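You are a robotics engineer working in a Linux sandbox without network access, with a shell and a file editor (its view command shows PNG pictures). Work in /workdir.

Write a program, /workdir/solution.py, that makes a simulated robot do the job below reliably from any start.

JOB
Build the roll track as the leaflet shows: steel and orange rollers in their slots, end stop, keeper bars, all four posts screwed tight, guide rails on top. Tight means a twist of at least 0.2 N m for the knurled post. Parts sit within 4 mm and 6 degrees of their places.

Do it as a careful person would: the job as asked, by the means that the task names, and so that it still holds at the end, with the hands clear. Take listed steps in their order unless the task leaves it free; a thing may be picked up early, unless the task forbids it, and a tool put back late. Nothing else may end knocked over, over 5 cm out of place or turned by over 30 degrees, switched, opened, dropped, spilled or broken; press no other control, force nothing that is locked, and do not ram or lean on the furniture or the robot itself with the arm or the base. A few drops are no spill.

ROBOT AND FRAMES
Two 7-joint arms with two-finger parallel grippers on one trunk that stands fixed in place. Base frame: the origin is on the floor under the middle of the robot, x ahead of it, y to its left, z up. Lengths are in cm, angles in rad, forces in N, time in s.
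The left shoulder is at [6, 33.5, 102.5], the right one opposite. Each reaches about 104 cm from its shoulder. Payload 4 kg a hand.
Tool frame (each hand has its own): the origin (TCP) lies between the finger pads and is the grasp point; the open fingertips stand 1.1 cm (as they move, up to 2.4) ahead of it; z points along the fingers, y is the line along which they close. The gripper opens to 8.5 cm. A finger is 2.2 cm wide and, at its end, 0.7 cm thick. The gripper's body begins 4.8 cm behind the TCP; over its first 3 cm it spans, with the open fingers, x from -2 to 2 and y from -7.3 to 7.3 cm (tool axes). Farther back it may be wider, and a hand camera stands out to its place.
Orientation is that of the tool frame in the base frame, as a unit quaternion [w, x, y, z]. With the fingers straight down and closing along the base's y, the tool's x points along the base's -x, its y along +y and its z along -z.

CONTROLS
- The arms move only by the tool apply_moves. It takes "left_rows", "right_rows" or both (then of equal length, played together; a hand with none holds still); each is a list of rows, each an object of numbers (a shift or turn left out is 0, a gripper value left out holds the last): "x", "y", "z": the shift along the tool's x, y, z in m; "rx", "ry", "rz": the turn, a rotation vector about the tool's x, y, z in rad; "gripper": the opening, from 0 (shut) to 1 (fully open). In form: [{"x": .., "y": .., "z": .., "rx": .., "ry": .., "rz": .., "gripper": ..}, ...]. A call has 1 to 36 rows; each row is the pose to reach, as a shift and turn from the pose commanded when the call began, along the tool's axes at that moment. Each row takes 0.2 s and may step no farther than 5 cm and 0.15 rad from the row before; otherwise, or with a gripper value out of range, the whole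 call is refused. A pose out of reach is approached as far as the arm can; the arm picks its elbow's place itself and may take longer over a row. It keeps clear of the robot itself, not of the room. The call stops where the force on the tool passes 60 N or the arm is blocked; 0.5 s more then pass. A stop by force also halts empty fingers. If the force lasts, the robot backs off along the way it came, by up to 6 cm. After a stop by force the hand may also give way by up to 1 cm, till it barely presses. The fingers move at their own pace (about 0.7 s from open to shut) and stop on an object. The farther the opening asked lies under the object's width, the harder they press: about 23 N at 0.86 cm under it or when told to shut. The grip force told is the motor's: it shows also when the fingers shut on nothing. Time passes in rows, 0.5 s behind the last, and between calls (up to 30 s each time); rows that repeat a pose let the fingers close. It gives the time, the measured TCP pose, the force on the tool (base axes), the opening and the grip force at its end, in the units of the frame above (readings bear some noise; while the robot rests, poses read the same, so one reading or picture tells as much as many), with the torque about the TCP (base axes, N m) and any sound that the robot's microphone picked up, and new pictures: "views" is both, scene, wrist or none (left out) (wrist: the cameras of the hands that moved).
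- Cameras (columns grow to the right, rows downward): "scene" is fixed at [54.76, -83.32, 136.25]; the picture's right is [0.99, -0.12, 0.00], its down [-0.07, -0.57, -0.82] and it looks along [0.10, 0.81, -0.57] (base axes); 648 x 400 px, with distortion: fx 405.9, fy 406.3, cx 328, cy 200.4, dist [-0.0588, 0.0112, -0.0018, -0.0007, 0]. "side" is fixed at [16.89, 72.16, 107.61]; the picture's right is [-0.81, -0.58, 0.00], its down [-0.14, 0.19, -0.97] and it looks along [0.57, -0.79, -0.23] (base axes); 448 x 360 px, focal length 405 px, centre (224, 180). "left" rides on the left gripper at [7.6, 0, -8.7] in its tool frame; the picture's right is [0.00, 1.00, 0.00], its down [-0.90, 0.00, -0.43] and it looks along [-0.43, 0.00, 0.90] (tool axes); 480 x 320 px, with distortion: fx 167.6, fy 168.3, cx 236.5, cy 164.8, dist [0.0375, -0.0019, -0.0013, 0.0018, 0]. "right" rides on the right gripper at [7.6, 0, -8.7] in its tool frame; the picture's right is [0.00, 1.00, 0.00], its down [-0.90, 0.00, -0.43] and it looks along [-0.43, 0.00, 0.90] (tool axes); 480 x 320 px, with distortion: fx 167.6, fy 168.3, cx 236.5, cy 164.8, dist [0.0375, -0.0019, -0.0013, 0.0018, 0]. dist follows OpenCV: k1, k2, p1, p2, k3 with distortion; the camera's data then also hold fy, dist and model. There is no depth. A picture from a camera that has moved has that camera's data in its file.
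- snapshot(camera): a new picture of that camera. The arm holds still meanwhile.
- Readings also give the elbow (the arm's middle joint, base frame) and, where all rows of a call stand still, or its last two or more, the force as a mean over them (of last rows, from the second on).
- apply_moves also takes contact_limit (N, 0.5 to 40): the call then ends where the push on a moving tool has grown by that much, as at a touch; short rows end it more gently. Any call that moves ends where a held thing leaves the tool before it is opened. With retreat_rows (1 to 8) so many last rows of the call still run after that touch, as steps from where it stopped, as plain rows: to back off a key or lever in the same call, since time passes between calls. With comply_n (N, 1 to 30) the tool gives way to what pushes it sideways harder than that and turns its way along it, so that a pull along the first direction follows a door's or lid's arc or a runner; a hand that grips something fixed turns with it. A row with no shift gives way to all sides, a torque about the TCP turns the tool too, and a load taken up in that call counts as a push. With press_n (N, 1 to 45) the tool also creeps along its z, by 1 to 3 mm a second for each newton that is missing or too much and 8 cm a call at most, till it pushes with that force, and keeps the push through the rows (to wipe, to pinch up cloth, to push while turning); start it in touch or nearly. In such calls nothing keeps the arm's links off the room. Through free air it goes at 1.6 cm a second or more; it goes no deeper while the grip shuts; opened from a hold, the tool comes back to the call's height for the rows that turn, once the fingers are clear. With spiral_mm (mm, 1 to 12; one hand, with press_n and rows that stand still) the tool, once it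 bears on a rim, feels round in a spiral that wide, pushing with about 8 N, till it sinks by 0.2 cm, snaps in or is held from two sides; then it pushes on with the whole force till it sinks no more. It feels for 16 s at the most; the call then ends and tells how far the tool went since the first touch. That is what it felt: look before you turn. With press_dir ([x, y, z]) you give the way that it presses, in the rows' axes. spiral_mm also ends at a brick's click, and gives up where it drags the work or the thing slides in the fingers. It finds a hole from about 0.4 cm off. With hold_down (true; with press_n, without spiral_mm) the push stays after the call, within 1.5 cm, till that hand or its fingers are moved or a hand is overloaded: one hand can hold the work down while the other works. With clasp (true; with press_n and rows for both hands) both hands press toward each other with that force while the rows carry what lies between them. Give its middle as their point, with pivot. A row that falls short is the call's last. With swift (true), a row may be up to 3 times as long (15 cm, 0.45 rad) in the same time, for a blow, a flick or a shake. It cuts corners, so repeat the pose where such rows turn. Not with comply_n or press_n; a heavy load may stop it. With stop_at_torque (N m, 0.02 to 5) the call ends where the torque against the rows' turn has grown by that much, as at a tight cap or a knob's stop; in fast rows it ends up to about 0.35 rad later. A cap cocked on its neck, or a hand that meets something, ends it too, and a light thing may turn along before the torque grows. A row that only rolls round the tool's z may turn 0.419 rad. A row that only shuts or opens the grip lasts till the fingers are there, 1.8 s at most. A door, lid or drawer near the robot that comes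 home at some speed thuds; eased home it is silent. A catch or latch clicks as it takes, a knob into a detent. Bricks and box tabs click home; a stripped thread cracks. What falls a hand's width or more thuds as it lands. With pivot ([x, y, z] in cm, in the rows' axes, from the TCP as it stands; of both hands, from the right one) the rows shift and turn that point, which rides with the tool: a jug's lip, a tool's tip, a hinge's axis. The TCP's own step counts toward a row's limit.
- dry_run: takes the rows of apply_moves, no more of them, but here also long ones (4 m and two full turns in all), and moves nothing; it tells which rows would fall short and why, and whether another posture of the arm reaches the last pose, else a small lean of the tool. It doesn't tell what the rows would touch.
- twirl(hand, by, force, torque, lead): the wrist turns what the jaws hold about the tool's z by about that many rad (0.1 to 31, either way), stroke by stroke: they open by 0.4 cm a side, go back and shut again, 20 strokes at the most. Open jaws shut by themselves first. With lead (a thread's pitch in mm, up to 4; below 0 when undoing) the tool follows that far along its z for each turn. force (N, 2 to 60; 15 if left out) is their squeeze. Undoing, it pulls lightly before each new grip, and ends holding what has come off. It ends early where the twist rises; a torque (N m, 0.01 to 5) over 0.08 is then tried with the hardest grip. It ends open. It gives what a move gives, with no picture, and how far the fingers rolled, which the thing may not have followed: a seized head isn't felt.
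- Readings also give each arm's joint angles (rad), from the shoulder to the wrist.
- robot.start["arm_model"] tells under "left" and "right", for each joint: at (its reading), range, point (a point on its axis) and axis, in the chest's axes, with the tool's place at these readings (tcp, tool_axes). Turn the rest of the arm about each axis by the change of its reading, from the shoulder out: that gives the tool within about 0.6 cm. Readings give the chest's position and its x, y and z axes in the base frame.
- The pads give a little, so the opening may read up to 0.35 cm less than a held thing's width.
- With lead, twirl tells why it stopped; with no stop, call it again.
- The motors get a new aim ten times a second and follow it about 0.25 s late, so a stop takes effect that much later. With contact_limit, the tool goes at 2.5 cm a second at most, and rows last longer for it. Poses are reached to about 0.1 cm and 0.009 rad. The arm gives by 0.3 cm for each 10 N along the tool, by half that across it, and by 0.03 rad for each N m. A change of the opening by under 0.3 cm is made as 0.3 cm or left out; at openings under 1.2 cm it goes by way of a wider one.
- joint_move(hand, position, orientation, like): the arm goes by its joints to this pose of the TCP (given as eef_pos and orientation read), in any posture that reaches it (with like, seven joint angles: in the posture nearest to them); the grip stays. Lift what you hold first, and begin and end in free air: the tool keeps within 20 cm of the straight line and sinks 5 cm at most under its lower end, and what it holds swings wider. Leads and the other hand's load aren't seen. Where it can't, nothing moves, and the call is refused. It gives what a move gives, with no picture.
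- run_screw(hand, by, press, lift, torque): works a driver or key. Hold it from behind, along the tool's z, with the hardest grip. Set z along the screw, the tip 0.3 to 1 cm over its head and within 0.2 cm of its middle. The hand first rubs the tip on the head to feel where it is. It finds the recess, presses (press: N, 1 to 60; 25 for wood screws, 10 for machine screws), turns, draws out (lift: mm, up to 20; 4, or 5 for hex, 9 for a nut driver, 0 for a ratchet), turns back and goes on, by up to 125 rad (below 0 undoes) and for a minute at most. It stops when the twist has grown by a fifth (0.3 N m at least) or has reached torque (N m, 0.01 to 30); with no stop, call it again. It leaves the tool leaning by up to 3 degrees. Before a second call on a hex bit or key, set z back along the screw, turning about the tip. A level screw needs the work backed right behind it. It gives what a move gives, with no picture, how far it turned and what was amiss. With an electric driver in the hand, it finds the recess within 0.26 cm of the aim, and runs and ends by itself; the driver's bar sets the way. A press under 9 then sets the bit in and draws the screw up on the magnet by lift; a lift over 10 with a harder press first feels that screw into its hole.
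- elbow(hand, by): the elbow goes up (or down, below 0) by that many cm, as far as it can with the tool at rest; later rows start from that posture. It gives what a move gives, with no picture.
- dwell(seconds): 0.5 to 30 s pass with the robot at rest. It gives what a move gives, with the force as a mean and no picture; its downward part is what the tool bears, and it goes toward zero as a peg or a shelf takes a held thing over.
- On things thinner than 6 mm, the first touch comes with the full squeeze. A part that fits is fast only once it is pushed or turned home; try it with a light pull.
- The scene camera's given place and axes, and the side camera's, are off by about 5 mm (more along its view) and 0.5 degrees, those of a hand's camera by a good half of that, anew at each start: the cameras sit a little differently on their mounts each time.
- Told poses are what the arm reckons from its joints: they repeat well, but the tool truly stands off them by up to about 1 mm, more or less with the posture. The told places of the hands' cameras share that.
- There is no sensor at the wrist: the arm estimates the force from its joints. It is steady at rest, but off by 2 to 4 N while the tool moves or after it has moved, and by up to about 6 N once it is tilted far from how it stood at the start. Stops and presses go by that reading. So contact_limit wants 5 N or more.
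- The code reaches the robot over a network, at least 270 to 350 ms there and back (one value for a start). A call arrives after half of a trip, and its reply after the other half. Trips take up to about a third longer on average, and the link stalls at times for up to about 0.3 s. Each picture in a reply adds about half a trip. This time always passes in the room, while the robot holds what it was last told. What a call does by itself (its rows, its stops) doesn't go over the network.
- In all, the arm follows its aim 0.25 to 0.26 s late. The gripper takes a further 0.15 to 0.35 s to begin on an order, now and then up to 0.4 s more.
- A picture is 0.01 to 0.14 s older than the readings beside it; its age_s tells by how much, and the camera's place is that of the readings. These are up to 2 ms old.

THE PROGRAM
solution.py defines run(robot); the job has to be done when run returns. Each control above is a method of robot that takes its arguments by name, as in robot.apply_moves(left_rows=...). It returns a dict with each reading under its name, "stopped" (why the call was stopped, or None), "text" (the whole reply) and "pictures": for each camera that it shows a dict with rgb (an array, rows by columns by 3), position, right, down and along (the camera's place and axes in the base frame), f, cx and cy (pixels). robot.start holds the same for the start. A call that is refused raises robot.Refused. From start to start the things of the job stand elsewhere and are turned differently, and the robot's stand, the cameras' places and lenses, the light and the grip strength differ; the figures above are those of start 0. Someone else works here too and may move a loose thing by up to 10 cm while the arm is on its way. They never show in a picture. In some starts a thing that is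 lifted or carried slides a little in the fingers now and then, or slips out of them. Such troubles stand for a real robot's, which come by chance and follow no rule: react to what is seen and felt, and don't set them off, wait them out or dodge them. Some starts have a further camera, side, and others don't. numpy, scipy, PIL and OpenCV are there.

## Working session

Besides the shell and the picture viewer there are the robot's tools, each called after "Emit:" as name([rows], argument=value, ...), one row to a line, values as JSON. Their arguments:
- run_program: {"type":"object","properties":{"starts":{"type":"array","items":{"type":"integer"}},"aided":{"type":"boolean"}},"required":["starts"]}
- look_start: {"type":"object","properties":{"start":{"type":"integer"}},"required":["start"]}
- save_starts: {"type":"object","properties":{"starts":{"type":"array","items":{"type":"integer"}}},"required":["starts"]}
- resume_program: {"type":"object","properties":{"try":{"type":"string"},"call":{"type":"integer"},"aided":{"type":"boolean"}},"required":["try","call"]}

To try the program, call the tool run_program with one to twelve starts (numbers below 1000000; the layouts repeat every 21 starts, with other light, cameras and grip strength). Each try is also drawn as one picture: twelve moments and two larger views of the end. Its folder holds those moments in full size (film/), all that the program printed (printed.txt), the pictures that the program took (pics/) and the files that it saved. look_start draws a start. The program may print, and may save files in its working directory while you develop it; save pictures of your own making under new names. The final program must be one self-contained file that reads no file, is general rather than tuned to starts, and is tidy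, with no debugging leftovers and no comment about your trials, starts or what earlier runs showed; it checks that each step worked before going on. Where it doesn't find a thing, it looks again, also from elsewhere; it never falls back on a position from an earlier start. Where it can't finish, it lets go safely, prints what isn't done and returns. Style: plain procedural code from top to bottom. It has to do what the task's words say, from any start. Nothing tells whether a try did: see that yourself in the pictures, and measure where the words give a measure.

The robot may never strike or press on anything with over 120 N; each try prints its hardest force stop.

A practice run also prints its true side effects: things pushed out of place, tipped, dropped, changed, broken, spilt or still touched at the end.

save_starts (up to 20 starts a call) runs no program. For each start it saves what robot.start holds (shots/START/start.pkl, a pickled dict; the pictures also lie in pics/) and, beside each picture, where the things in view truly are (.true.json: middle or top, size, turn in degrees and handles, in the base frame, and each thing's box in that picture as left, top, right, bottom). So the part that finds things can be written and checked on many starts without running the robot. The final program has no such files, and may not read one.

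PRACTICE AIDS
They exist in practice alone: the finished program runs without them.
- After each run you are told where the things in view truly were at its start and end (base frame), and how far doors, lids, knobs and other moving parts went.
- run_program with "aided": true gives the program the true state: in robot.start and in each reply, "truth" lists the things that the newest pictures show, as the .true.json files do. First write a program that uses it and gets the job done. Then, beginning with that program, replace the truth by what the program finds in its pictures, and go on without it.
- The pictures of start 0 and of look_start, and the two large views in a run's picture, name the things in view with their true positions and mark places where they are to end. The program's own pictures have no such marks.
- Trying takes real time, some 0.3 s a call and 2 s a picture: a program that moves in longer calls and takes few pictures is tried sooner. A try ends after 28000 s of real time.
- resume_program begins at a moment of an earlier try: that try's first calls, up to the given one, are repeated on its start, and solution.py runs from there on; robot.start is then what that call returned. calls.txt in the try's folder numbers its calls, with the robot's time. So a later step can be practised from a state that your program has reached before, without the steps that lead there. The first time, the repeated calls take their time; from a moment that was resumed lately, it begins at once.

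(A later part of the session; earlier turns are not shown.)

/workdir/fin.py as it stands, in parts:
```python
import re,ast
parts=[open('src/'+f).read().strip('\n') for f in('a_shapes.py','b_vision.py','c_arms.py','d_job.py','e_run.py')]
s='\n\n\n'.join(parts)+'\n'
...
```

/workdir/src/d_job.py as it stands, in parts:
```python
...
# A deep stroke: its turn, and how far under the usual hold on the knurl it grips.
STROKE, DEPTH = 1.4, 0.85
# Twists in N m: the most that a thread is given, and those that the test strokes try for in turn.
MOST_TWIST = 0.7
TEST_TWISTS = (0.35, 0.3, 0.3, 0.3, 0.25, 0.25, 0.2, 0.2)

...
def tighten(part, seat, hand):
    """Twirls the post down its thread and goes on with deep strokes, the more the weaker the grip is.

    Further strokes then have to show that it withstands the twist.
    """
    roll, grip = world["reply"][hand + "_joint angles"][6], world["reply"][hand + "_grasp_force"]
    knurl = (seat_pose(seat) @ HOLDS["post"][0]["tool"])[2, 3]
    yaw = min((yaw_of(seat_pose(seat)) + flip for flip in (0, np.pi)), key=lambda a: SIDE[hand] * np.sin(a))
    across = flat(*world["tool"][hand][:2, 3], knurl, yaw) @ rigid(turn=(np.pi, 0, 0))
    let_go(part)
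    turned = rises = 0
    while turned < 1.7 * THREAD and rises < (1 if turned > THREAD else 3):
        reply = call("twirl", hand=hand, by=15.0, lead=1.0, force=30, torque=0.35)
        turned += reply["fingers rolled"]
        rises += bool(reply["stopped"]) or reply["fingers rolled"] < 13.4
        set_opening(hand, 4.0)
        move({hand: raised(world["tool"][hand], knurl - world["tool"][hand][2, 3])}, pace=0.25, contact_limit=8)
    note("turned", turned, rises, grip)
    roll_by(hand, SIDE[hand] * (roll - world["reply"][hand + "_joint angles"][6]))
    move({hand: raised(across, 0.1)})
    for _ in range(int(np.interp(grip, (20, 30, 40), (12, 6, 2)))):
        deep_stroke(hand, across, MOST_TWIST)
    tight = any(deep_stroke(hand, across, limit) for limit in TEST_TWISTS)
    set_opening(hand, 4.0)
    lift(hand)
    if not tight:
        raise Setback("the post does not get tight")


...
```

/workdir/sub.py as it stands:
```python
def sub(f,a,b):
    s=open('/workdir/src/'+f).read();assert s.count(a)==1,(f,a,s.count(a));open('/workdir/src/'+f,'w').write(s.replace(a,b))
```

Emit:
run_program(starts=[104,130,107,128,132,120,126,118], aided=true)

```text
start 104: the program ran to its end; ended at 925 s after 296 calls; force stops 0; side effects: none; picture: runs/038_start104/film.png
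truly, at the start (base frame, cm): track frame middle [75.1, 0.9, 77.3], turned -79.0 degrees; steel roller middle [74.6, 24.9, 76.4], turned -105.0 degrees; steel roller middle [77.1, -31.6, 76.4], turned -84.0 degrees; rubber brake roller middle [78.3, 38.4, 76.4], turned -105.0 degrees; steel roller middle [76.4, -24.6, 76.4], turned -84.0 degrees; rubber brake roller middle [76.4, 31.6, 76.4], turned -105.0 degrees; end stop middle [71.2, -38.4, 76.5], turned -98.0 degrees; keeper bar middle [60.1, 16.1, 74.4], turned -93.0 degrees; guide rail middle [55.1, 12.2, 74.6], turned -90.0 degrees; keeper bar middle [60.7, -13.9, 74.4], turned -85.0 degrees; guide rail middle [55.7, -14.9, 74.6], turned -90.0 degrees; knurled post middle [55.6, 34.8, 77.0], turned -71.0 degrees; knurled post middle [55.9, -31.9, 77.0], turned -81.0 degrees; knurled post middle [63.0, 37.0, 77.0], turned -106.0 degrees; knurled post middle [62.2, -33.2, 77.0], turned -113.0 degrees; short roller rack middle [76.7, -27.9, 74.5], turned -84.0 degrees
truly, at the end (base frame, cm): track frame middle [75.0, 0.9, 77.3], turned -79.0 degrees; steel roller middle [74.6, 24.9, 76.4], turned -105.0 degrees; steel roller middle [77.1, -31.6, 76.4], turned -84.0 degrees; rubber brake roller middle [78.3, 38.4, 76.4], turned -105.0 degrees; steel roller middle [76.4, -24.6, 76.4], turned -84.0 degrees; rubber brake roller middle [76.4, 31.6, 76.4], turned -105.0 degrees; end stop middle [71.2, -38.4, 76.5], turned -98.0 degrees; keeper bar middle [67.7, 0.8, 78.9], turned -79.0 degrees; guide rail middle [55.1, 12.2, 74.6], turned -90.0 degrees; keeper bar middle [60.7, -13.9, 74.4], turned -85.0 degrees; guide rail middle [55.7, -14.9, 74.6], turned -90.0 degrees; knurled post middle [55.6, 34.8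, 77.0], turned -71.0 degrees; knurled post middle [55.9, -31.9, 77.0], turned -81.0 degrees; knurled post middle [66.2, 8.8, 82.4], turned -176.0 degrees; knurled post middle [69.3, -7.1, 82.4], turned -54.0 degrees; short roller rack middle [76.7, -27.9, 74.5], turned -84.0 degrees
POST left grip 21.9 depth 0.8
  twirled 8.0
  L0.70 z 81.84 81.75 Fz 4 T 0.06 -0.03 w 2.57 OVER 13 fy -79  
  L0.70 z 81.85 81.72 Fz 4 T -0.06 -0.01 w 2.59 OVER 15 fy -79  
  L0.70 z 81.85 81.71 Fz 5 T -0.02 0.07 w 2.59 OVER 18 fy -79  
  L0.70 z 81.85 81.72 Fz 5 T 0.04 0.07 w 2.59 OVER 18 fy -79  
  L0.70 z 81.85 81.78 Fz 5 T -0.02 0.10 w 2.59 OVER 18 fy -79  
  L0.70 z 81.85 81.73 Fz 4 T -0.07 0.14 w 2.59 OVER 19 fy -79  
  L0.70 z 81.88 81.74 Fz 6 T 0.09 0.01 w 2.59 OVER 19 fy -79  
  L0.70 z 81.83 81.75 Fz 5 T 0.07 0.04 w 2.59 OVER 19 fy -79  
  L0.70 z 81.86 81.76 Fz 5 T 0.05 0.17 w 2.59 OVER 19 fy -79  
  L0.70 z 81.86 81.72 Fz 4 T -0.03 0.22 w 2.59 OVER 19 fy -79  
  L0.35 z 81.86 81.74 Fz 5 T -0.03 0.12 w 2.59 OVER 19 fy -79  
  L0.30 z 81.84 81.77 Fz 3 T -0.03 0.12 w 2.59 OVER 19 fy -79  
  L0.30 z 81.85 81.73 Fz 4 T -0.08 0.14 w 2.59 OVER 20 fy -79  
  L0.30 z 81.85 81.78 Fz 3 T -0.12 0.09 w 2.59 OVER 20 fy -79  
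  L0.25 z 81.85 81.73 Fz 4 T -0.09 0.14 w 2.59 OVER 20 fy -79  
  L0.25 z 81.85 81.84 Fz 4 T -0.10 -0.03 w 2.57 OVER 20 fy -79 stopped in row 4 (left hand): the torque grew by the amount asked; the 
POST right grip 22.3 depth 0.95
  twirled 11.0
  L0.70 z 81.78 81.65 Fz 4 T 0.11 0.31 w 2.59 OVER 12 fy -79  
  L0.70 z 81.79 81.67 Fz 5 T -0.12 0.34 w 2.59 OVER 12 fy -79  
  L0.70 z 81.78 81.64 Fz 4 T 0.26 0.05 w 2.57 OVER 14 fy -79  
  L0.70 z 81.77 81.65 Fz 3 T 0.28 0.16 w 2.57 OVER 15 fy -79  
  L0.70 z 81.77 81.65 Fz 3 T 0.14 0.17 w 2.59 OVER 18 fy -79  
  L0.70 z 81.79 81.69 Fz 4 T -0.02 0.16 w 2.59 OVER 19 fy -79  
  L0.70 z 81.78 81.69 Fz 2 T 0.05 0.23 w 2.59 OVER 20 fy -79  
  L0.70 z 81.79 81.65 Fz 4 T -0.03 0.04 w 2.59 OVER 21 fy -79  
  L0.70 z 81.79 81.67 Fz 3 T 0.14 0.08 w 2.59 OVER 21 fy -79  
  L0.70 z 81.80 81.66 Fz 2 T 0.28 0.06 w 2.59 OVER 21 fy -79  
  L0.35 z 81.79 81.66 Fz 4 T 0.07 0.33 w 2.59 OVER 21 fy -79  
  L0.30 z 81.78 81.63 Fz 4 T 0.19 0.25 w 2.59 OVER 21 fy -79  
  L0.30 z 81.79 81.79 Fz 3 T 0.07 -0.02 w 2.59 OVER 21 fy -79 stopped in row 3 (right hand): the torque grew by the amount asked; th 
Stopped: done. Not done: checking the track and pushing it back.

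start 130: the program ran to its end; ended at 862 s after 281 calls; force stops 0; side effects: none; picture: runs/038_start130/film.png
truly, at the start (base frame, cm): track frame middle [71.9, -0.2, 77.3], turned -91.0 degrees; steel roller middle [74.5, 22.0, 76.4], turned -99.0 degrees; steel roller middle [77.4, -28.9, 76.4], turned -78.0 degrees; rubber brake roller middle [76.7, 35.8, 76.4], turned -99.0 degrees; steel roller middle [75.9, -22.1, 76.4], turned -78.0 degrees; rubber brake roller middle [75.6, 28.9, 76.4], turned -99.0 degrees; end stop middle [86.8, -39.6, 76.5], turned -121.0 degrees; keeper bar middle [61.0, 14.5, 74.4], turned -90.0 degrees; guide rail middle [56.7, 13.2, 74.6], turned -85.0 degrees; keeper bar middle [60.6, -16.2, 74.4], turned -91.0 degrees; guide rail middle [55.7, -14.8, 74.6], turned -90.0 degrees; knurled post middle [57.6, 33.2, 77.0], turned -70.0 degrees; knurled post middle [63.2, -37.7, 77.0], turned -94.0 degrees; knurled post middle [62.8, 36.7, 77.0], turned -91.0 degrees; knurled post middle [58.2, -32.4, 77.0], turned -123.0 degrees; long roller rack middle [75.6, 29.1, 74.5], turned -99.0 degrees
truly, at the end (base frame, cm): track frame middle [71.8, -0.2, 77.3], turned -91.0 degrees; steel roller middle [74.5, 22.0, 76.4], turned -99.0 degrees; steel roller middle [77.4, -28.9, 76.4], turned -78.0 degrees; rubber brake roller middle [76.7, 35.8, 76.4], turned -99.0 degrees; steel roller middle [75.9, -22.1, 76.4], turned -78.0 degrees; rubber brake roller middle [75.6, 28.9, 76.4], turned -99.0 degrees; end stop middle [86.8, -39.6, 76.5], turned -121.0 degrees; keeper bar middle [64.9, 1.4, 78.9], turned -91.0 degrees; guide rail middle [56.7, 13.2, 74.6], turned -85.0 degrees; keeper bar middle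 [60.6, -16.2, 74.4], turned -91.0 degrees; guide rail middle [55.7, -14.8, 74.6], turned -90.0 degrees; knurled post middle [57.6, 33.2, 77.0], turned -70.0 degrees; knurled post middle [64.6, -6.8, 82.4], turned -65.0 degrees; knurled post middle [64.9, 9.4, 82.4], turned -173.0 degrees; knurled post middle [58.2, -32.4, 77.0], turned -123.0 degrees; short roller rack middle [76.6, -25.4, 74.5], turned -78.0 degrees
POST left grip 23.2 depth 0.95
  twirled 8.0
  L0.70 z 81.91 81.72 Fz 8 T 0.05 0.22 w 2.55 OVER 13 fy -91  
  L0.70 z 81.90 81.69 Fz 5 T -0.09 0.09 w 2.60 OVER 15 fy -91  
  L0.70 z 81.91 81.73 Fz 8 T 0.15 0.22 w 2.60 OVER 17 fy -91  
  L0.70 z 81.90 81.70 Fz 7 T 0.07 0.22 w 2.60 OVER 17 fy -91  
  L0.70 z 81.89 81.73 Fz 5 T 0.17 0.26 w 2.60 OVER 18 fy -91  
  L0.70 z 81.91 81.72 Fz 7 T 0.10 0.06 w 2.60 OVER 19 fy -91  
  L0.70 z 81.89 81.71 Fz 5 T 0.14 0.25 w 2.60 OVER 19 fy -91  
  L0.70 z 81.90 81.68 Fz 6 T 0.02 0.13 w 2.60 OVER 19 fy -91  
  L0.70 z 81.90 81.72 Fz 8 T 0.17 0.29 w 2.60 OVER 19 fy -91  
  L0.70 z 81.94 81.75 Fz 8 T 0.23 0.19 w 2.60 OVER 20 fy -91  
  L0.35 z 81.91 81.74 Fz 7 T 0.12 0.16 w 2.60 OVER 20 fy -91  
  L0.30 z 81.89 81.68 Fz 7 T 0.04 0.26 w 2.60 OVER 20 fy -91  
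  L0.30 z 81.90 81.67 Fz 7 T 0.20 0.26 w 2.60 OVER 20 fy -91  
  L0.30 z 81.91 81.73 Fz 4 T 0.14 0.17 w 2.60 OVER 20 fy -91  
  L0.25 z 81.90 81.90 Fz 6 T 0.02 -0.13 w 2.55 OVER 21 fy -91 stopped in row 5 (left hand): the torque grew by the amount asked; the 
POST right grip 22.7 depth 0.8
  twirled 11.0
  L0.70 z 81.75 81.65 Fz 2 T 0.10 0.03 w 2.55 OVER 14 fy -91  
  L0.70 z 81.77 81.65 Fz 2 T -0.02 -0.04 w 2.60 OVER 16 fy -91  
  L0.70 z 81.73 81.69 Fz 2 T 0.06 0.13 w 2.60 OVER 16 fy -91  
  L0.70 z 81.75 81.66 Fz 2 T 0.08 0.07 w 2.60 OVER 16 fy -91  
  L0.70 z 81.76 81.69 Fz 3 T -0.07 -0.09 w 2.60 OVER 16 fy -91  
  L0.70 z 81.76 81.68 Fz -1 T 0.29 0.04 w 2.60 OVER 18 fy -91  
  L0.70 z 81.76 81.65 Fz -1 T 0.20 0.03 w 2.60 OVER 18 fy -91  
  L0.70 z 81.77 81.68 Fz -1 T -0.03 0.16 w 2.60 OVER 18 fy -91  
  L0.70 z 81.75 81.64 Fz 1 T 0.04 0.16 w 2.60 OVER 18 fy -91  
  L0.70 z 81.75 81.64 Fz 2 T 0.01 0.20 w 2.60 OVER 18 fy -91  
  L0.35 z 81.75 81.64 Fz 4 T -0.05 0.04 w 2.60 OVER 18 fy -91  
  L0.30 z 81.73 81.76 Fz 2 T -0.06 0.01 w 2.60 OVER 18 fy -91 stopped in row 3 (right hand): the torque grew by the amount asked; th 
Stopped: done. Not done: checking the track and pushing it back.

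start 107: the program ran to its end; ended at 840 s after 250 calls; force stops 0; side effects: none; picture: runs/038_start107/film.png
truly, at the start (base frame, cm): track frame middle [76.3, -0.2, 77.3], turned -82.0 degrees; steel roller middle [76.7, 22.1, 76.4], turned -92.0 degrees; steel roller middle [76.3, -28.8, 76.4], turned -99.0 degrees; rubber brake roller middle [77.1, 36.1, 76.4], turned -92.0 degrees; steel roller middle [77.4, -21.9, 76.4], turned -99.0 degrees; rubber brake roller middle [76.9, 29.1, 76.4], turned -92.0 degrees; end stop middle [73.4, -36.7, 76.5], turned -100.0 degrees; keeper bar middle [61.0, 15.1, 74.4], turned -86.0 degrees; guide rail middle [55.3, 17.8, 74.6], turned -83.0 degrees; keeper bar middle [62.0, -15.1, 74.4], turned -98.0 degrees; guide rail middle [54.1, -11.7, 74.6], turned -88.0 degrees; knurled post middle [66.0, 22.1, 77.0], turned -89.0 degrees; knurled post middle [57.3, -36.0, 77.0], turned -105.0 degrees; knurled post middle [64.1, 35.7, 77.0], turned -92.0 degrees; knurled post middle [64.3, -36.5, 77.0], turned -59.0 degrees
truly, at the end (base frame, cm): track frame middle [76.2, -0.3, 77.3], turned -82.0 degrees; steel roller middle [76.7, 22.1, 76.4], turned -92.0 degrees; steel roller middle [76.3, -28.8, 76.4], turned -99.0 degrees; rubber brake roller middle [77.1, 36.1, 76.4], turned -92.0 degrees; steel roller middle [77.4, -21.9, 76.4], turned -99.0 degrees; rubber brake roller middle [76.9, 29.1, 76.4], turned -92.0 degrees; end stop middle [73.4, -36.7, 76.5], turned -100.0 degrees; keeper bar middle [69.0, 0.0, 78.9], turned -81.0 degrees; guide rail middle [55.3, 17.8, 74.6], turned -83.0 degrees; keeper bar middle [62.0, -15.1, 74.4], turned -98.0 degrees; guide rail middle [54.1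, -11.7, 74.6], turned -88.0 degrees; knurled post middle [66.0, 22.1, 77.0], turned -89.0 degrees; knurled post middle [57.3, -36.0, 77.0], turned -105.0 degrees; knurled post middle [67.8, 8.1, 82.4], turned -163.0 degrees; knurled post middle [70.1, -7.9, 82.4], turned -27.0 degrees; short roller rack middle [76.9, -25.2, 74.5], turned -99.0 degrees
POST left grip 24.3 depth 0.95
  twirled 10.0
  L0.70 z 81.74 81.59 Fz 6 T 0.00 0.16 w 2.56 OVER 13 fy -82  
  L0.70 z 81.75 81.63 Fz 4 T -0.05 0.23 w 2.59 OVER 15 fy -82  
  L0.70 z 81.74 81.63 Fz 6 T 0.08 0.15 w 2.59 OVER 16 fy -82  
  L0.70 z 81.76 81.63 Fz 7 T 0.06 0.23 w 2.59 OVER 17 fy -82  
  L0.70 z 81.75 81.64 Fz 5 T -0.14 0.11 w 2.59 OVER 17 fy -82  
  L0.70 z 81.74 81.64 Fz 5 T -0.06 0.14 w 2.59 OVER 18 fy -82  
  L0.70 z 81.76 81.62 Fz 7 T 0.12 0.23 w 2.59 OVER 18 fy -82  
  L0.70 z 81.76 81.60 Fz 5 T -0.11 0.09 w 2.59 OVER 18 fy -82  
  L0.70 z 81.76 81.61 Fz 7 T 0.04 0.01 w 2.59 OVER 19 fy -82  
  L0.35 z 81.76 81.76 Fz 5 T -0.31 -0.22 w 2.56 OVER 19 fy -82 stopped in row 3 (left hand): the torque grew by the amount asked; the 
POST right grip 23.7 depth 0.8
  twirled 13.0
  L0.70 z 81.81 81.70 Fz 0 T 0.01 0.26 w 2.56 OVER 15 fy -82  
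  L0.70 z 81.79 81.73 Fz 2 T -0.33 0.04 w 2.56 OVER 15 fy -82  
  L0.70 z 81.79 81.73 Fz 2 T -0.28 -0.01 w 2.56 OVER 16 fy -82  
  L0.70 z 81.79 81.72 Fz 2 T 0.14 -0.19 w 2.56 OVER 17 fy -82  
  L0.70 z 81.77 81.73 Fz 3 T -0.26 0.01 w 2.59 OVER 19 fy -82  
  L0.70 z 81.80 81.72 Fz 1 T -0.06 -0.03 w 2.59 OVER 19 fy -82  
  L0.70 z 81.79 81.72 Fz 1 T -0.06 -0.13 w 2.59 OVER 19 fy -82  
  L0.70 z 81.80 81.71 Fz 2 T 0.01 -0.20 w 2.59 OVER 19 fy -82  
  L0.70 z 81.79 81.70 Fz 3 T -0.11 -0.03 w 2.59 OVER 20 fy -82  
  L0.35 z 81.78 81.69 Fz 4 T -0.04 0.28 w 2.59 OVER 20 fy -82  
  L0.30 z 81.77 81.69 Fz 7 T -0.13 0.08 w 2.59 OVER 20 fy -82  
  L0.30 z 81.78 81.68 Fz 1 T -0.03 -0.36 w 2.59 OVER 20 fy -82 stopped in row 7 (right hand): the torque grew by the amount asked; th 
Stopped: done. Not done: checking the track and pushing it back.

start 128: the program ran to its end; ended at 798 s after 233 calls; force stops 0; side effects: none; picture: runs/038_start128/film.png
truly, at the start (base frame, cm): track frame middle [76.3, -0.2, 77.3], turned -82.0 degrees; steel roller middle [76.7, 22.1, 76.4], turned -92.0 degrees; steel roller middle [76.3, -28.8, 76.4], turned -99.0 degrees; rubber brake roller middle [77.1, 36.1, 76.4], turned -92.0 degrees; steel roller middle [77.4, -21.9, 76.4], turned -99.0 degrees; rubber brake roller middle [76.9, 29.1, 76.4], turned -92.0 degrees; end stop middle [73.4, -36.7, 76.5], turned -100.0 degrees; keeper bar middle [61.0, 15.1, 74.4], turned -86.0 degrees; guide rail middle [55.3, 17.8, 74.6], turned -83.0 degrees; keeper bar middle [62.0, -15.1, 74.4], turned -98.0 degrees; guide rail middle [54.1, -11.7, 74.6], turned -88.0 degrees; knurled post middle [66.0, 22.1, 77.0], turned -89.0 degrees; knurled post middle [57.3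, -36.0, 77.0], turned -105.0 degrees; knurled post middle [64.1, 35.7, 77.0], turned -92.0 degrees; knurled post middle [64.3, -36.5, 77.0], turned -59.0 degrees
truly, at the end (base frame, cm): track frame middle [76.2, -0.2, 77.3], turned -82.0 degrees; steel roller middle [76.7, 22.1, 76.4], turned -92.0 degrees; steel roller middle [76.3, -28.8, 76.4], turned -99.0 degrees; rubber brake roller middle [77.1, 36.1, 76.4], turned -92.0 degrees; steel roller middle [77.4, -21.9, 76.4], turned -99.0 degrees; rubber brake roller middle [76.9, 29.1, 76.4], turned -92.0 degrees; end stop middle [73.4, -36.7, 76.5], turned -100.0 degrees; keeper bar middle [69.1, 0.2, 78.9], turned -82.0 degrees; guide rail middle [55.3, 17.8, 74.6], turned -83.0 degrees; keeper bar middle [62.0, -15.1, 74.4], turned -98.0 degrees; guide rail middle [54.1, -11.7, 74.6], turned -88.0 degrees; knurled post middle [66.0, 22.1, 77.0], turned -89.0 degrees; knurled post middle [57.3, -36.0, 77.0], turned -105.0 degrees; knurled post middle [67.8, 8.1, 82.4], turned -163.0 degrees; knurled post middle [70.2, -7.9, 82.4], turned -41.0 degrees; short roller rack middle [76.9, -25.2, 74.5], turned -99.0 degrees
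POST left grip 27.4 depth 0.95
  twirled 9.0
  L0.70 z 81.80 81.63 Fz 5 T -0.17 0.31 w 2.56 OVER 14 fy -82  
  L0.70 z 81.77 81.64 Fz 2 T -0.02 0.06 w 2.59 OVER 15 fy -82  
  L0.70 z 81.77 81.65 Fz 3 T -0.08 0.03 w 2.59 OVER 19 fy -82  
  L0.70 z 81.77 81.63 Fz 3 T -0.04 0.10 w 2.59 OVER 19 fy -82  
  L0.70 z 81.78 81.67 Fz 1 T 0.00 0.06 w 2.59 OVER 19 fy -82  
  L0.70 z 81.77 81.63 Fz 3 T 0.01 0.06 w 2.59 OVER 20 fy -82  
  L0.70 z 81.75 81.62 Fz 2 T 0.02 0.02 w 2.59 OVER 20 fy -82  
  L0.35 z 81.76 81.77 Fz 2 T -0.16 -0.12 w 2.59 OVER 20 fy -82 stopped in row 4 (left hand): the torque grew by the amount asked; the 
POST right grip 28.0 depth 0.8
  twirled 14.0
  L0.70 z 81.73 81.56 Fz 5 T 0.05 0.15 w 2.56 OVER 19 fy -82  
  L0.70 z 81.74 81.65 Fz 5 T -0.05 0.09 w 2.56 OVER 21 fy -82  
  L0.70 z 81.75 81.68 Fz 2 T 0.08 0.10 w 2.56 OVER 22 fy -82  
  L0.70 z 81.73 81.75 Fz 1 T 0.05 -0.02 w 2.56 OVER 22 fy -82  
  L0.70 z 81.74 81.66 Fz 6 T -0.01 0.11 w 2.56 OVER 22 fy -82  
  L0.70 z 81.77 81.65 Fz 3 T -0.04 0.12 w 2.56 OVER 22 fy -82  
  L0.70 z 81.75 81.69 Fz 1 T 0.07 0.17 w 2.56 OVER 22 fy -82  
  L0.35 z 81.76 81.68 Fz 2 T 0.08 0.16 w 2.59 OVER 23 fy -82  
  L0.30 z 81.77 81.68 Fz 2 T 0.07 0.07 w 2.59 OVER 25 fy -82  
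  L0.30 z 81.75 81.76 Fz 2 T -0.02 0.19 w 2.59 OVER 25 fy -82  
  L0.30 z 81.75 81.68 Fz 3 T 0.02 0.09 w 2.59 OVER 25 fy -82  
  L0.25 z 81.77 81.77 Fz 3 T -0.18 -0.15 w 2.56 OVER 25 fy -82 stopped in row 3 (right hand): the torque grew by the amount asked; th 
Stopped: done. Not done: checking the track and pushing it back.

start 132: the program ran to its end; ended at 762 s after 192 calls; force stops 0; side effects: none; picture: runs/038_start132/film.png
truly, at the start (base frame, cm): track frame middle [74.6, 0.2, 77.3], turned -77.0 degrees; steel roller middle [76.0, 22.2, 76.4], turned -88.0 degrees; steel roller middle [77.1, -30.9, 76.4], turned -100.0 degrees; rubber brake roller middle [75.7, 36.2, 76.4], turned -88.0 degrees; steel roller middle [78.4, -24.0, 76.4], turned -100.0 degrees; rubber brake roller middle [75.9, 29.2, 76.4], turned -88.0 degrees; end stop middle [68.5, -38.9, 76.5], turned -82.0 degrees; keeper bar middle [60.7, 14.5, 74.4], turned -91.0 degrees; guide rail middle [55.5, 15.7, 74.6], turned -85.0 degrees; keeper bar middle [60.2, -16.1, 74.4], turned -87.0 degrees; guide rail middle [54.1, -11.9, 74.6], turned -90.0 degrees; knurled post middle [64.2, 37.0, 77.0], turned -109.0 degrees; knurled post middle [55.0, -33.5, 77.0], turned -72.0 degrees; knurled post middle [61.3, 30.5, 77.0], turned -99.0 degrees; knurled post middle [60.4, -32.6, 77.0], turned -92.0 degrees; short roller rack middle [77.8, -27.3, 74.5], turned -100.0 degrees
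truly, at the end (base frame, cm): track frame middle [74.6, 0.2, 77.3], turned -77.0 degrees; steel roller middle [76.0, 22.2, 76.4], turned -88.0 degrees; steel roller middle [77.1, -30.9, 76.4], turned -100.0 degrees; rubber brake roller middle [75.7, 36.2, 76.4], turned -88.0 degrees; steel roller middle [78.4, -24.0, 76.4], turned -100.0 degrees; rubber brake roller middle [75.9, 29.2, 76.4], turned -88.0 degrees; end stop middle [68.5, -38.9, 76.5], turned -82.0 degrees; keeper bar middle [60.7, 14.5, 74.4], turned -91.0 degrees; guide rail middle [55.5, 15.7, 74.6], turned -85.0 degrees; keeper bar middle [67.5, -0.1, 78.9], turned -77.0 degrees; guide rail middle [54.1, -11.9, 74.6], turned -90.0 degrees; knurled post middle [65.6, 7.9, 82.4], turned -174.0 degrees; knurled post middle [69.2, -7.9, 82.4], turned -53.0 degrees; knurled post middle [61.3, 30.5, 77.0], turned -99.0 degrees; knurled post middle [60.4, -32.6, 77.0], turned -92.0 degrees; short roller rack middle [77.8, -27.3, 74.5], turned -100.0 degrees
POST left grip 30.0 depth 0.95
  twirled 11.0
  L0.70 z 81.80 81.70 Fz 5 T 0.14 0.17 w 2.60 OVER 15 fy -77  
  L0.70 z 81.81 81.70 Fz 5 T 0.04 0.17 w 2.60 OVER 18 fy -77  
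  L0.70 z 81.79 81.68 Fz 4 T 0.03 0.22 w 2.60 OVER 19 fy -77  
  L0.70 z 81.81 81.66 Fz 5 T 0.11 0.16 w 2.60 OVER 19 fy -77  
  L0.70 z 81.82 81.70 Fz 4 T 0.01 0.37 w 2.60 OVER 20 fy -77  
  L0.70 z 81.78 81.65 Fz 6 T 0.02 0.24 w 2.60 OVER 20 fy -77  
  L0.35 z 81.80 81.81 Fz 4 T 0.04 0.09 w 2.60 OVER 20 fy -77 stopped in row 3 (left hand): the torque grew by the amount asked; the 
POST right grip 29.7 depth 0.8
  twirled 13.0
  L0.70 z 81.83 81.69 Fz 4 T -0.07 -0.08 w 2.55 OVER 17 fy -77  
  L0.70 z 81.83 81.69 Fz 4 T 0.02 0.05 w 2.60 OVER 19 fy -77  
  L0.70 z 81.84 81.72 Fz 5 T -0.20 -0.08 w 2.60 OVER 19 fy -77  
  L0.70 z 81.81 81.71 Fz 4 T -0.11 0.08 w 2.60 OVER 20 fy -77  
  L0.70 z 81.83 81.71 Fz 3 T 0.02 0.03 w 2.60 OVER 21 fy -77  
  L0.70 z 81.82 81.70 Fz 3 T -0.05 -0.07 w 2.60 OVER 21 fy -77  
  L0.35 z 81.82 81.77 Fz 3 T -0.12 -0.25 w 2.60 OVER 21 fy -77 stopped in row 6 (right hand): the torque grew by the amount asked; th 
Stopped: done. Not done: checking the track and pushing it back.

start 120: the program ran to its end; ended at 603 s after 155 calls; force stops 0; side effects: none; picture: runs/038_start120/film.png
truly, at the start (base frame, cm): track frame middle [71.6, 2.2, 77.3], turned -89.0 degrees; steel roller middle [74.4, 24.6, 76.4], turned -104.0 degrees; steel roller middle [77.5, -28.7, 76.4], turned -77.0 degrees; rubber brake roller middle [77.8, 38.2, 76.4], turned -104.0 degrees; steel roller middle [75.9, -21.9, 76.4], turned -77.0 degrees; rubber brake roller middle [76.1, 31.4, 76.4], turned -104.0 degrees; end stop middle [75.9, -41.5, 76.5], turned -59.0 degrees; keeper bar middle [59.9, 16.4, 74.4], turned -91.0 degrees; guide rail middle [56.2, 14.9, 74.6], turned -91.0 degrees; keeper bar middle [60.1, -13.0, 74.4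], turned -90.0 degrees; guide rail middle [54.9, -13.5, 74.6], turned -95.0 degrees; knurled post middle [55.1, 35.2, 77.0], turned -104.0 degrees; knurled post middle [59.0, -31.8, 77.0], turned -90.0 degrees; knurled post middle [64.4, 34.6, 77.0], turned -60.0 degrees; knurled post middle [66.5, -30.5, 77.0], turned -92.0 degrees; short roller rack middle [76.6, -25.1, 74.5], turned -77.0 degrees
truly, at the end (base frame, cm): track frame middle [71.6, 2.2, 77.3], turned -89.0 degrees; steel roller middle [74.4, 24.6, 76.4], turned -104.0 degrees; steel roller middle [77.5, -28.7, 76.4], turned -77.0 degrees; rubber brake roller middle [77.8, 38.2, 76.4], turned -104.0 degrees; steel roller middle [75.9, -21.9, 76.4], turned -77.0 degrees; rubber brake roller middle [76.1, 31.4, 76.4], turned -104.0 degrees; end stop middle [75.9, -41.5, 76.5], turned -59.0 degrees; keeper bar middle [64.5, 3.4, 78.9], turned -89.0 degrees; guide rail middle [56.2, 14.9, 74.6], turned -91.0 degrees; keeper bar middle [60.1, -13.0, 74.4], turned -90.0 degrees; guide rail middle [54.9, -13.5, 74.6], turned -95.0 degrees; knurled post middle [64.3, 11.6, 82.4], turned 176.0 degrees; knurled post middle [64.6, -4.6, 82.4], turned -64.0 degrees; knurled post middle [64.4, 34.6, 77.0], turned -60.0 degrees; knurled post middle [66.5, -30.5, 77.0], turned -92.0 degrees; short roller rack middle [76.6, -25.1, 74.5], turned -77.0 degrees
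POST left grip 44.2 depth 0.95
  twirled 13.0
  L0.70 z 81.77 81.69 Fz 4 T -0.16 0.41 w 2.59 OVER 23 fy -89  
  L0.70 z 81.77 81.66 Fz 6 T 0.06 0.26 w 2.59 OVER 29 fy -89  
  L0.35 z 81.76 81.68 Fz 5 T 0.23 0.28 w 2.59 OVER 32 fy -89  
  L0.30 z 81.76 81.75 Fz 4 T 0.18 -0.19 w 2.59 OVER 32 fy -89 stopped in row 2 (left hand): the torque grew by the amount asked; the 
POST right grip 44.9 depth 0.8
  twirled 12.0
  L0.70 z 81.75 81.69 Fz 5 T 0.10 0.43 w 2.57 OVER 20 fy -89  
  L0.70 z 81.78 81.77 Fz 1 T 0.32 0.34 w 2.59 OVER 23 fy -89  
  L0.35 z 81.76 81.72 Fz 4 T 0.26 0.38 w 2.59 OVER 24 fy -89  
  L0.30 z 81.77 81.73 Fz -2 T 0.35 0.40 w 2.59 OVER 25 fy -89  
  L0.30 z 81.79 81.79 Fz 2 T 0.05 -0.12 w 2.59 OVER 25 fy -89 stopped in row 2 (right hand): the torque grew by the amount asked; th 
Stopped: done. Not done: checking the track and pushing it back.

start 126: the program ran to its end; ended at 602 s after 134 calls; force stops 0; side effects: none; picture: runs/038_start126/film.png
truly, at the start (base frame, cm): track frame middle [75.7, 1.3, 77.3], turned -97.0 degrees; steel roller middle [74.5, 22.7, 76.4], turned -99.0 degrees; steel roller middle [74.3, -30.3, 76.4], turned -77.0 degrees; rubber brake roller middle [76.7, 36.5, 76.4], turned -99.0 degrees; steel roller middle [72.7, -23.5, 76.4], turned -77.0 degrees; rubber brake roller middle [75.6, 29.6, 76.4], turned -99.0 degrees; end stop middle [76.0, -41.9, 76.5], turned -71.0 degrees; keeper bar middle [61.4, 17.1, 74.4], turned -82.0 degrees; guide rail middle [55.7, 15.2, 74.6], turned -87.0 degrees; keeper bar middle [60.4, -14.1, 74.4], turned -88.0 degrees; guide rail middle [56.1, -12.4, 74.6], turned -92.0 degrees; knurled post middle [65.6, 38.8, 77.0], turned -103.0 degrees; knurled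 post middle [64.6, -39.9, 77.0], turned -75.0 degrees; knurled post middle [60.2, 33.2, 77.0], turned -106.0 degrees; knurled post middle [62.7, -31.7, 77.0], turned -68.0 degrees; long roller rack middle [75.6, 29.8, 74.5], turned -99.0 degrees
truly, at the end (base frame, cm): track frame middle [75.4, 1.4, 77.3], turned -96.0 degrees; steel roller middle [74.5, 22.7, 76.4], turned -99.0 degrees; steel roller middle [74.3, -30.3, 76.4], turned -77.0 degrees; rubber brake roller middle [76.7, 36.5, 76.4], turned -99.0 degrees; steel roller middle [72.7, -23.5, 76.4], turned -77.0 degrees; rubber brake roller middle [75.6, 29.6, 76.4], turned -99.0 degrees; end stop middle [76.0, -41.9, 76.5], turned -71.0 degrees; keeper bar middle [68.6, 3.5, 78.9], turned -96.0 degrees; guide rail middle [55.7, 15.2, 74.6], turned -87.0 degrees; keeper bar middle [60.4, -14.1, 74.4], turned -88.0 degrees; guide rail middle [56.1, -12.4, 74.6], turned -92.0 degrees; knurled post middle [69.4, 11.6, 82.4], turned -178.0 degrees; knurled post middle [67.7, -4.5, 82.4], turned -65.0 degrees; knurled post middle [60.2, 33.2, 77.0], turned -106.0 degrees; knurled post middle [62.7, -31.7, 77.0], turned -68.0 degrees; short roller rack middle [73.5, -26.8, 74.5], turned -77.0 degrees
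POST left grip 43.6 depth 0.8
  twirled 13.0
  L0.70 z 81.82 81.76 Fz 3 T 0.00 0.47 w 2.61 OVER 19 fy -96  
  L0.70 z 81.81 81.75 Fz 3 T -0.26 0.32 w 2.61 OVER 22 fy -96  
  L0.35 z 81.79 81.79 Fz 2 T -0.16 -0.34 w 2.61 OVER 22 fy -96 stopped in row 2 (left hand): the torque grew by the amount asked; the 
POST right grip 43.8 depth 0.95
  twirled 13.0
  L0.70 z 81.81 81.73 Fz 4 T -0.07 0.32 w 2.61 OVER 22 fy -96  
  L0.70 z 81.80 81.70 Fz 2 T 0.18 0.19 w 2.57 OVER 28 fy -96  
  L0.35 z 81.81 81.80 Fz 4 T -0.05 -0.24 w 2.61 OVER 28 fy -96 stopped in row 2 (right hand): the torque grew by the amount asked; th 
Stopped: done. Not done: checking the track and pushing it back.

start 118: the program ran to its end; ended at 669 s after 171 calls; force stops 0; side effects: none; picture: runs/038_start118/film.png
truly, at the start (base frame, cm): track frame middle [75.7, 0.7, 77.3], turned -96.0 degrees; steel roller middle [77.2, 26.7, 76.4], turned -92.0 degrees; steel roller middle [75.8, -28.5, 76.4], turned -97.0 degrees; rubber brake roller middle [77.7, 40.7, 76.4], turned -92.0 degrees; steel roller middle [76.7, -21.6, 76.4], turned -97.0 degrees; rubber brake roller middle [77.5, 33.7, 76.4], turned -92.0 degrees; end stop middle [68.3, -39.9, 76.5], turned -103.0 degrees; keeper bar middle [59.9, 12.9, 74.4], turned -90.0 degrees; guide rail middle [54.6, 13.6, 74.6], turned -88.0 degrees; keeper bar middle [63.1, -14.0, 74.4], turned -89.0 degrees; guide rail middle [57.1, -14.2, 74.6], turned -101.0 degrees; knurled post middle [64.7, 22.1, 77.0], turned -91.0 degrees; knurled post middle [58.5, -37.7, 77.0], turned -99.0 degrees; knurled post middle [65.9, 34.6, 77.0], turned -96.0 degrees; knurled post middle [60.2, -32.7, 77.0], turned -101.0 degrees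; short roller rack middle [76.3, -24.9, 74.5], turned -97.0 degrees
truly, at the end (base frame, cm): track frame middle [75.6, 0.7, 77.3], turned -95.0 degrees; steel roller middle [77.2, 26.7, 76.4], turned -92.0 degrees; steel roller middle [75.8, -28.5, 76.4], turned -97.0 degrees; rubber brake roller middle [77.7, 40.7, 76.4], turned -92.0 degrees; steel roller middle [76.7, -21.6, 76.4], turned -97.0 degrees; rubber brake roller middle [77.5, 33.7, 76.4], turned -92.0 degrees; end stop middle [68.3, -39.9, 76.5], turned -103.0 degrees; keeper bar middle [68.7, 2.8, 78.9], turned -96.0 degrees; guide rail middle [54.5, 13.6, 74.6], turned -88.0 degrees; keeper bar middle [63.1, -14.0, 74.4], turned -89.0 degrees; guide rail middle [57.1, -14.2, 74.6], turned -101.0 degrees; knurled post middle [64.7, 22.1, 77.0], turned -91.0 degrees; knurled post middle [67.9, -5.3, 82.4], turned -71.0 degrees; knurled post middle [69.5, 10.8, 82.4], turned -179.0 degrees; knurled post middle [60.2, -32.7, 77.0], turned -101.0 degrees; short roller rack middle [76.3, -24.9, 74.5], turned -97.0 degrees
Setback: the fingers met something on the way to the keeper bar.
POST left grip 42.0 depth 0.95
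  twirled 9.0
  L0.70 z 81.81 81.66 Fz 8 T 0.17 0.31 w 2.60 OVER 21 fy -95  
  L0.70 z 81.81 81.65 Fz 6 T -0.13 0.33 w 2.56 OVER 23 fy -95  
  L0.35 z 81.79 81.68 Fz 7 T -0.09 0.17 w 2.60 OVER 26 fy -95  
  L0.30 z 81.80 81.67 Fz 7 T -0.02 0.26 w 2.60 OVER 29 fy -95  
  L0.30 z 81.79 81.65 Fz 7 T 0.05 0.28 w 2.60 OVER 29 fy -95  
  L0.30 z 81.80 81.67 Fz 6 T 0.19 0.34 w 2.60 OVER 31 fy -95  
  L0.25 z 81.81 81.81 Fz 8 T 0.15 -0.10 w 2.60 OVER 31 fy -95 stopped in row 5 (left hand): the torque grew by the amount asked; the 
POST right grip 41.8 depth 0.8
  twirled 16.0
  L0.70 z 81.79 81.69 Fz 4 T 0.11 0.12 w 2.60 OVER 22 fy -95  
  L0.70 z 81.80 81.70 Fz 4 T 0.05 0.08 w 2.60 OVER 23 fy -95  
  L0.35 z 81.79 81.75 Fz 3 T 0.12 -0.11 w 2.60 OVER 25 fy -95 stopped in row 7 (right hand): the torque grew by the amount asked; th 
Stopped: done. Not done: checking the track and pushing it back.
```

```bash
cd /workdir; python3 - <<'E'
from sub import sub
sub('d_job.py','STROKE, DEPTH = 1.4, 0.85','STROKE, DEPTH = 1.4, 0.9')
sub('d_job.py','(0.35, 0.3, 0.3, 0.3, 0.25, 0.25, 0.2, 0.2)','(0.3, 0.3, 0.25, 0.25, 0.2, 0.2, 0.2, 0.2)')
sub('d_job.py','(20, 30, 40), (12, 6, 2)','(20, 30, 42), (11, 6, 1)')
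E
python3 fin.py; cp solution.py final_v4.py; grep -n '#' solution.py | grep -v -- '-----'; grep -n "note\|truth\|open(" solution.py; sed -n '/^def deep_stroke/,/^def open_seats/p' solution.py; sed -n 1,30p solution.py
```

```text
unused top: set()
1477 lines; long: []
81:# The frame's x runs from its blue end to its yellow end.
269:    # Colours are judged against the bench top, which takes out the light and the camera's cast.
514:# Doubt in shift and turn: of a part that lies level, and of one that has fallen.
517:# How many pixels off an edge is looked for, stage by stage, when a fit is already close.
794:# Where the left hand's fingertips go (x, y, height), with yaw and lean in degrees; the right hand mirrors it.
1241:# Height over the seat at which a part is lined up, and at which it is let go.
1244:# A post that has turned less than this is not yet down.
1246:# A deep stroke: its turn, and how far under the usual hold on the knurl it grips.
1248:# Twists in N m: the most that a thread is given, and those that the test strokes try for in turn.
def deep_stroke(hand, across, limit):
    """Turns a post with the fingertips down at the keeper bar, where the pads get the most twist out of the knurl.

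    Tells whether the twist reached the limit before the fingers slipped.
    """
    start = across @ rigid(turn=(0, 0, -STROKE))
    move({hand: raised(start, 0.1)}, KNURL + 0.8)
    move({hand: raised(start, -DEPTH)}, pace=0.4)
    reached = abs(set_opening(hand, 0) - KNURL) < 0.3 and roll_by(hand, STROKE, stop_at_torque=limit)["stopped"]
    set_opening(hand, KNURL + 0.8)
    move({hand: raised(world["tool"][hand], DEPTH + 0.1)})
    return bool(reached)


def tighten(part, seat, hand):
    """Twirls the post down its thread and goes on with deep strokes, the more the weaker the grip is.

    Further strokes then have to show that it withstands the twist.
    """
    roll, grip = world["reply"][hand + "_joint angles"][6], world["reply"][hand + "_grasp_force"]
    knurl = (seat_pose(seat) @ HOLDS["post"][0]["tool"])[2, 3]
    yaw = min((yaw_of(seat_pose(seat)) + flip for flip in (0, np.pi)), key=lambda a: SIDE[hand] * np.sin(a))
    across = flat(*world["tool"][hand][:2, 3], knurl, yaw) @ rigid(turn=(np.pi, 0, 0))
    let_go(part)
    turned = rises = 0
    while turned < 1.7 * THREAD and rises < (1 if turned > THREAD else 3):
        reply = call("twirl", hand=hand, by=15.0, lead=1.0, force=30, torque=0.35)
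        turned += reply["fingers rolled"]
        rises += bool(reply["stopped"]) or reply["fingers rolled"] < 13.4
        set_opening(hand, 4.0)
        move({hand: raised(world["tool"][hand], knurl - world["tool"][hand][2, 3])}, pace=0.25, contact_limit=8)
    roll_by(hand, SIDE[hand] * (roll - world["reply"][hand + "_joint angles"][6]))
    move({hand: raised(across, 0.1)})
    for _ in range(int(np.interp(grip, (20, 30, 42), (11, 6, 1)))):
        deep_stroke(hand, across, MOST_TWIST)
    tight = any(deep_stroke(hand, across, limit) for limit in TEST_TWISTS)
    set_opening(hand, 4.0)
    lift(hand)
    if not tight:
        raise Setback("the post does not get tight")


def open_seats():
"""Builds the roll track. Lengths are in cm, angles in rad, poses are 4 x 4 matrices in the base frame.

The parts are found and measured by fitting their shapes to the pictures of the hand cameras.
The frame's far side lies beyond an upright hand, so the frame is drawn near for the work
and pushed back afterwards.
"""
from itertools import islice, product

import cv2
import numpy as np
from scipy.spatial.transform import Rotation

inv = np.linalg.inv
norm = np.linalg.norm
rad = np.radians

SIDE = {"left": 1, "right": -1}
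BENCH = 74.0
world = {}


class Setback(Exception):
    """A step did not work out; it is tried again after a fresh look at the bench."""


# ---------------------------------------------------------------- poses

def rigid(shift=(0, 0, 0), turn=(0, 0, 0)):
    pose = np.eye(4)
    pose[:3, :3] = Rotation.from_rotvec(np.array(turn, float)).as_matrix()
```

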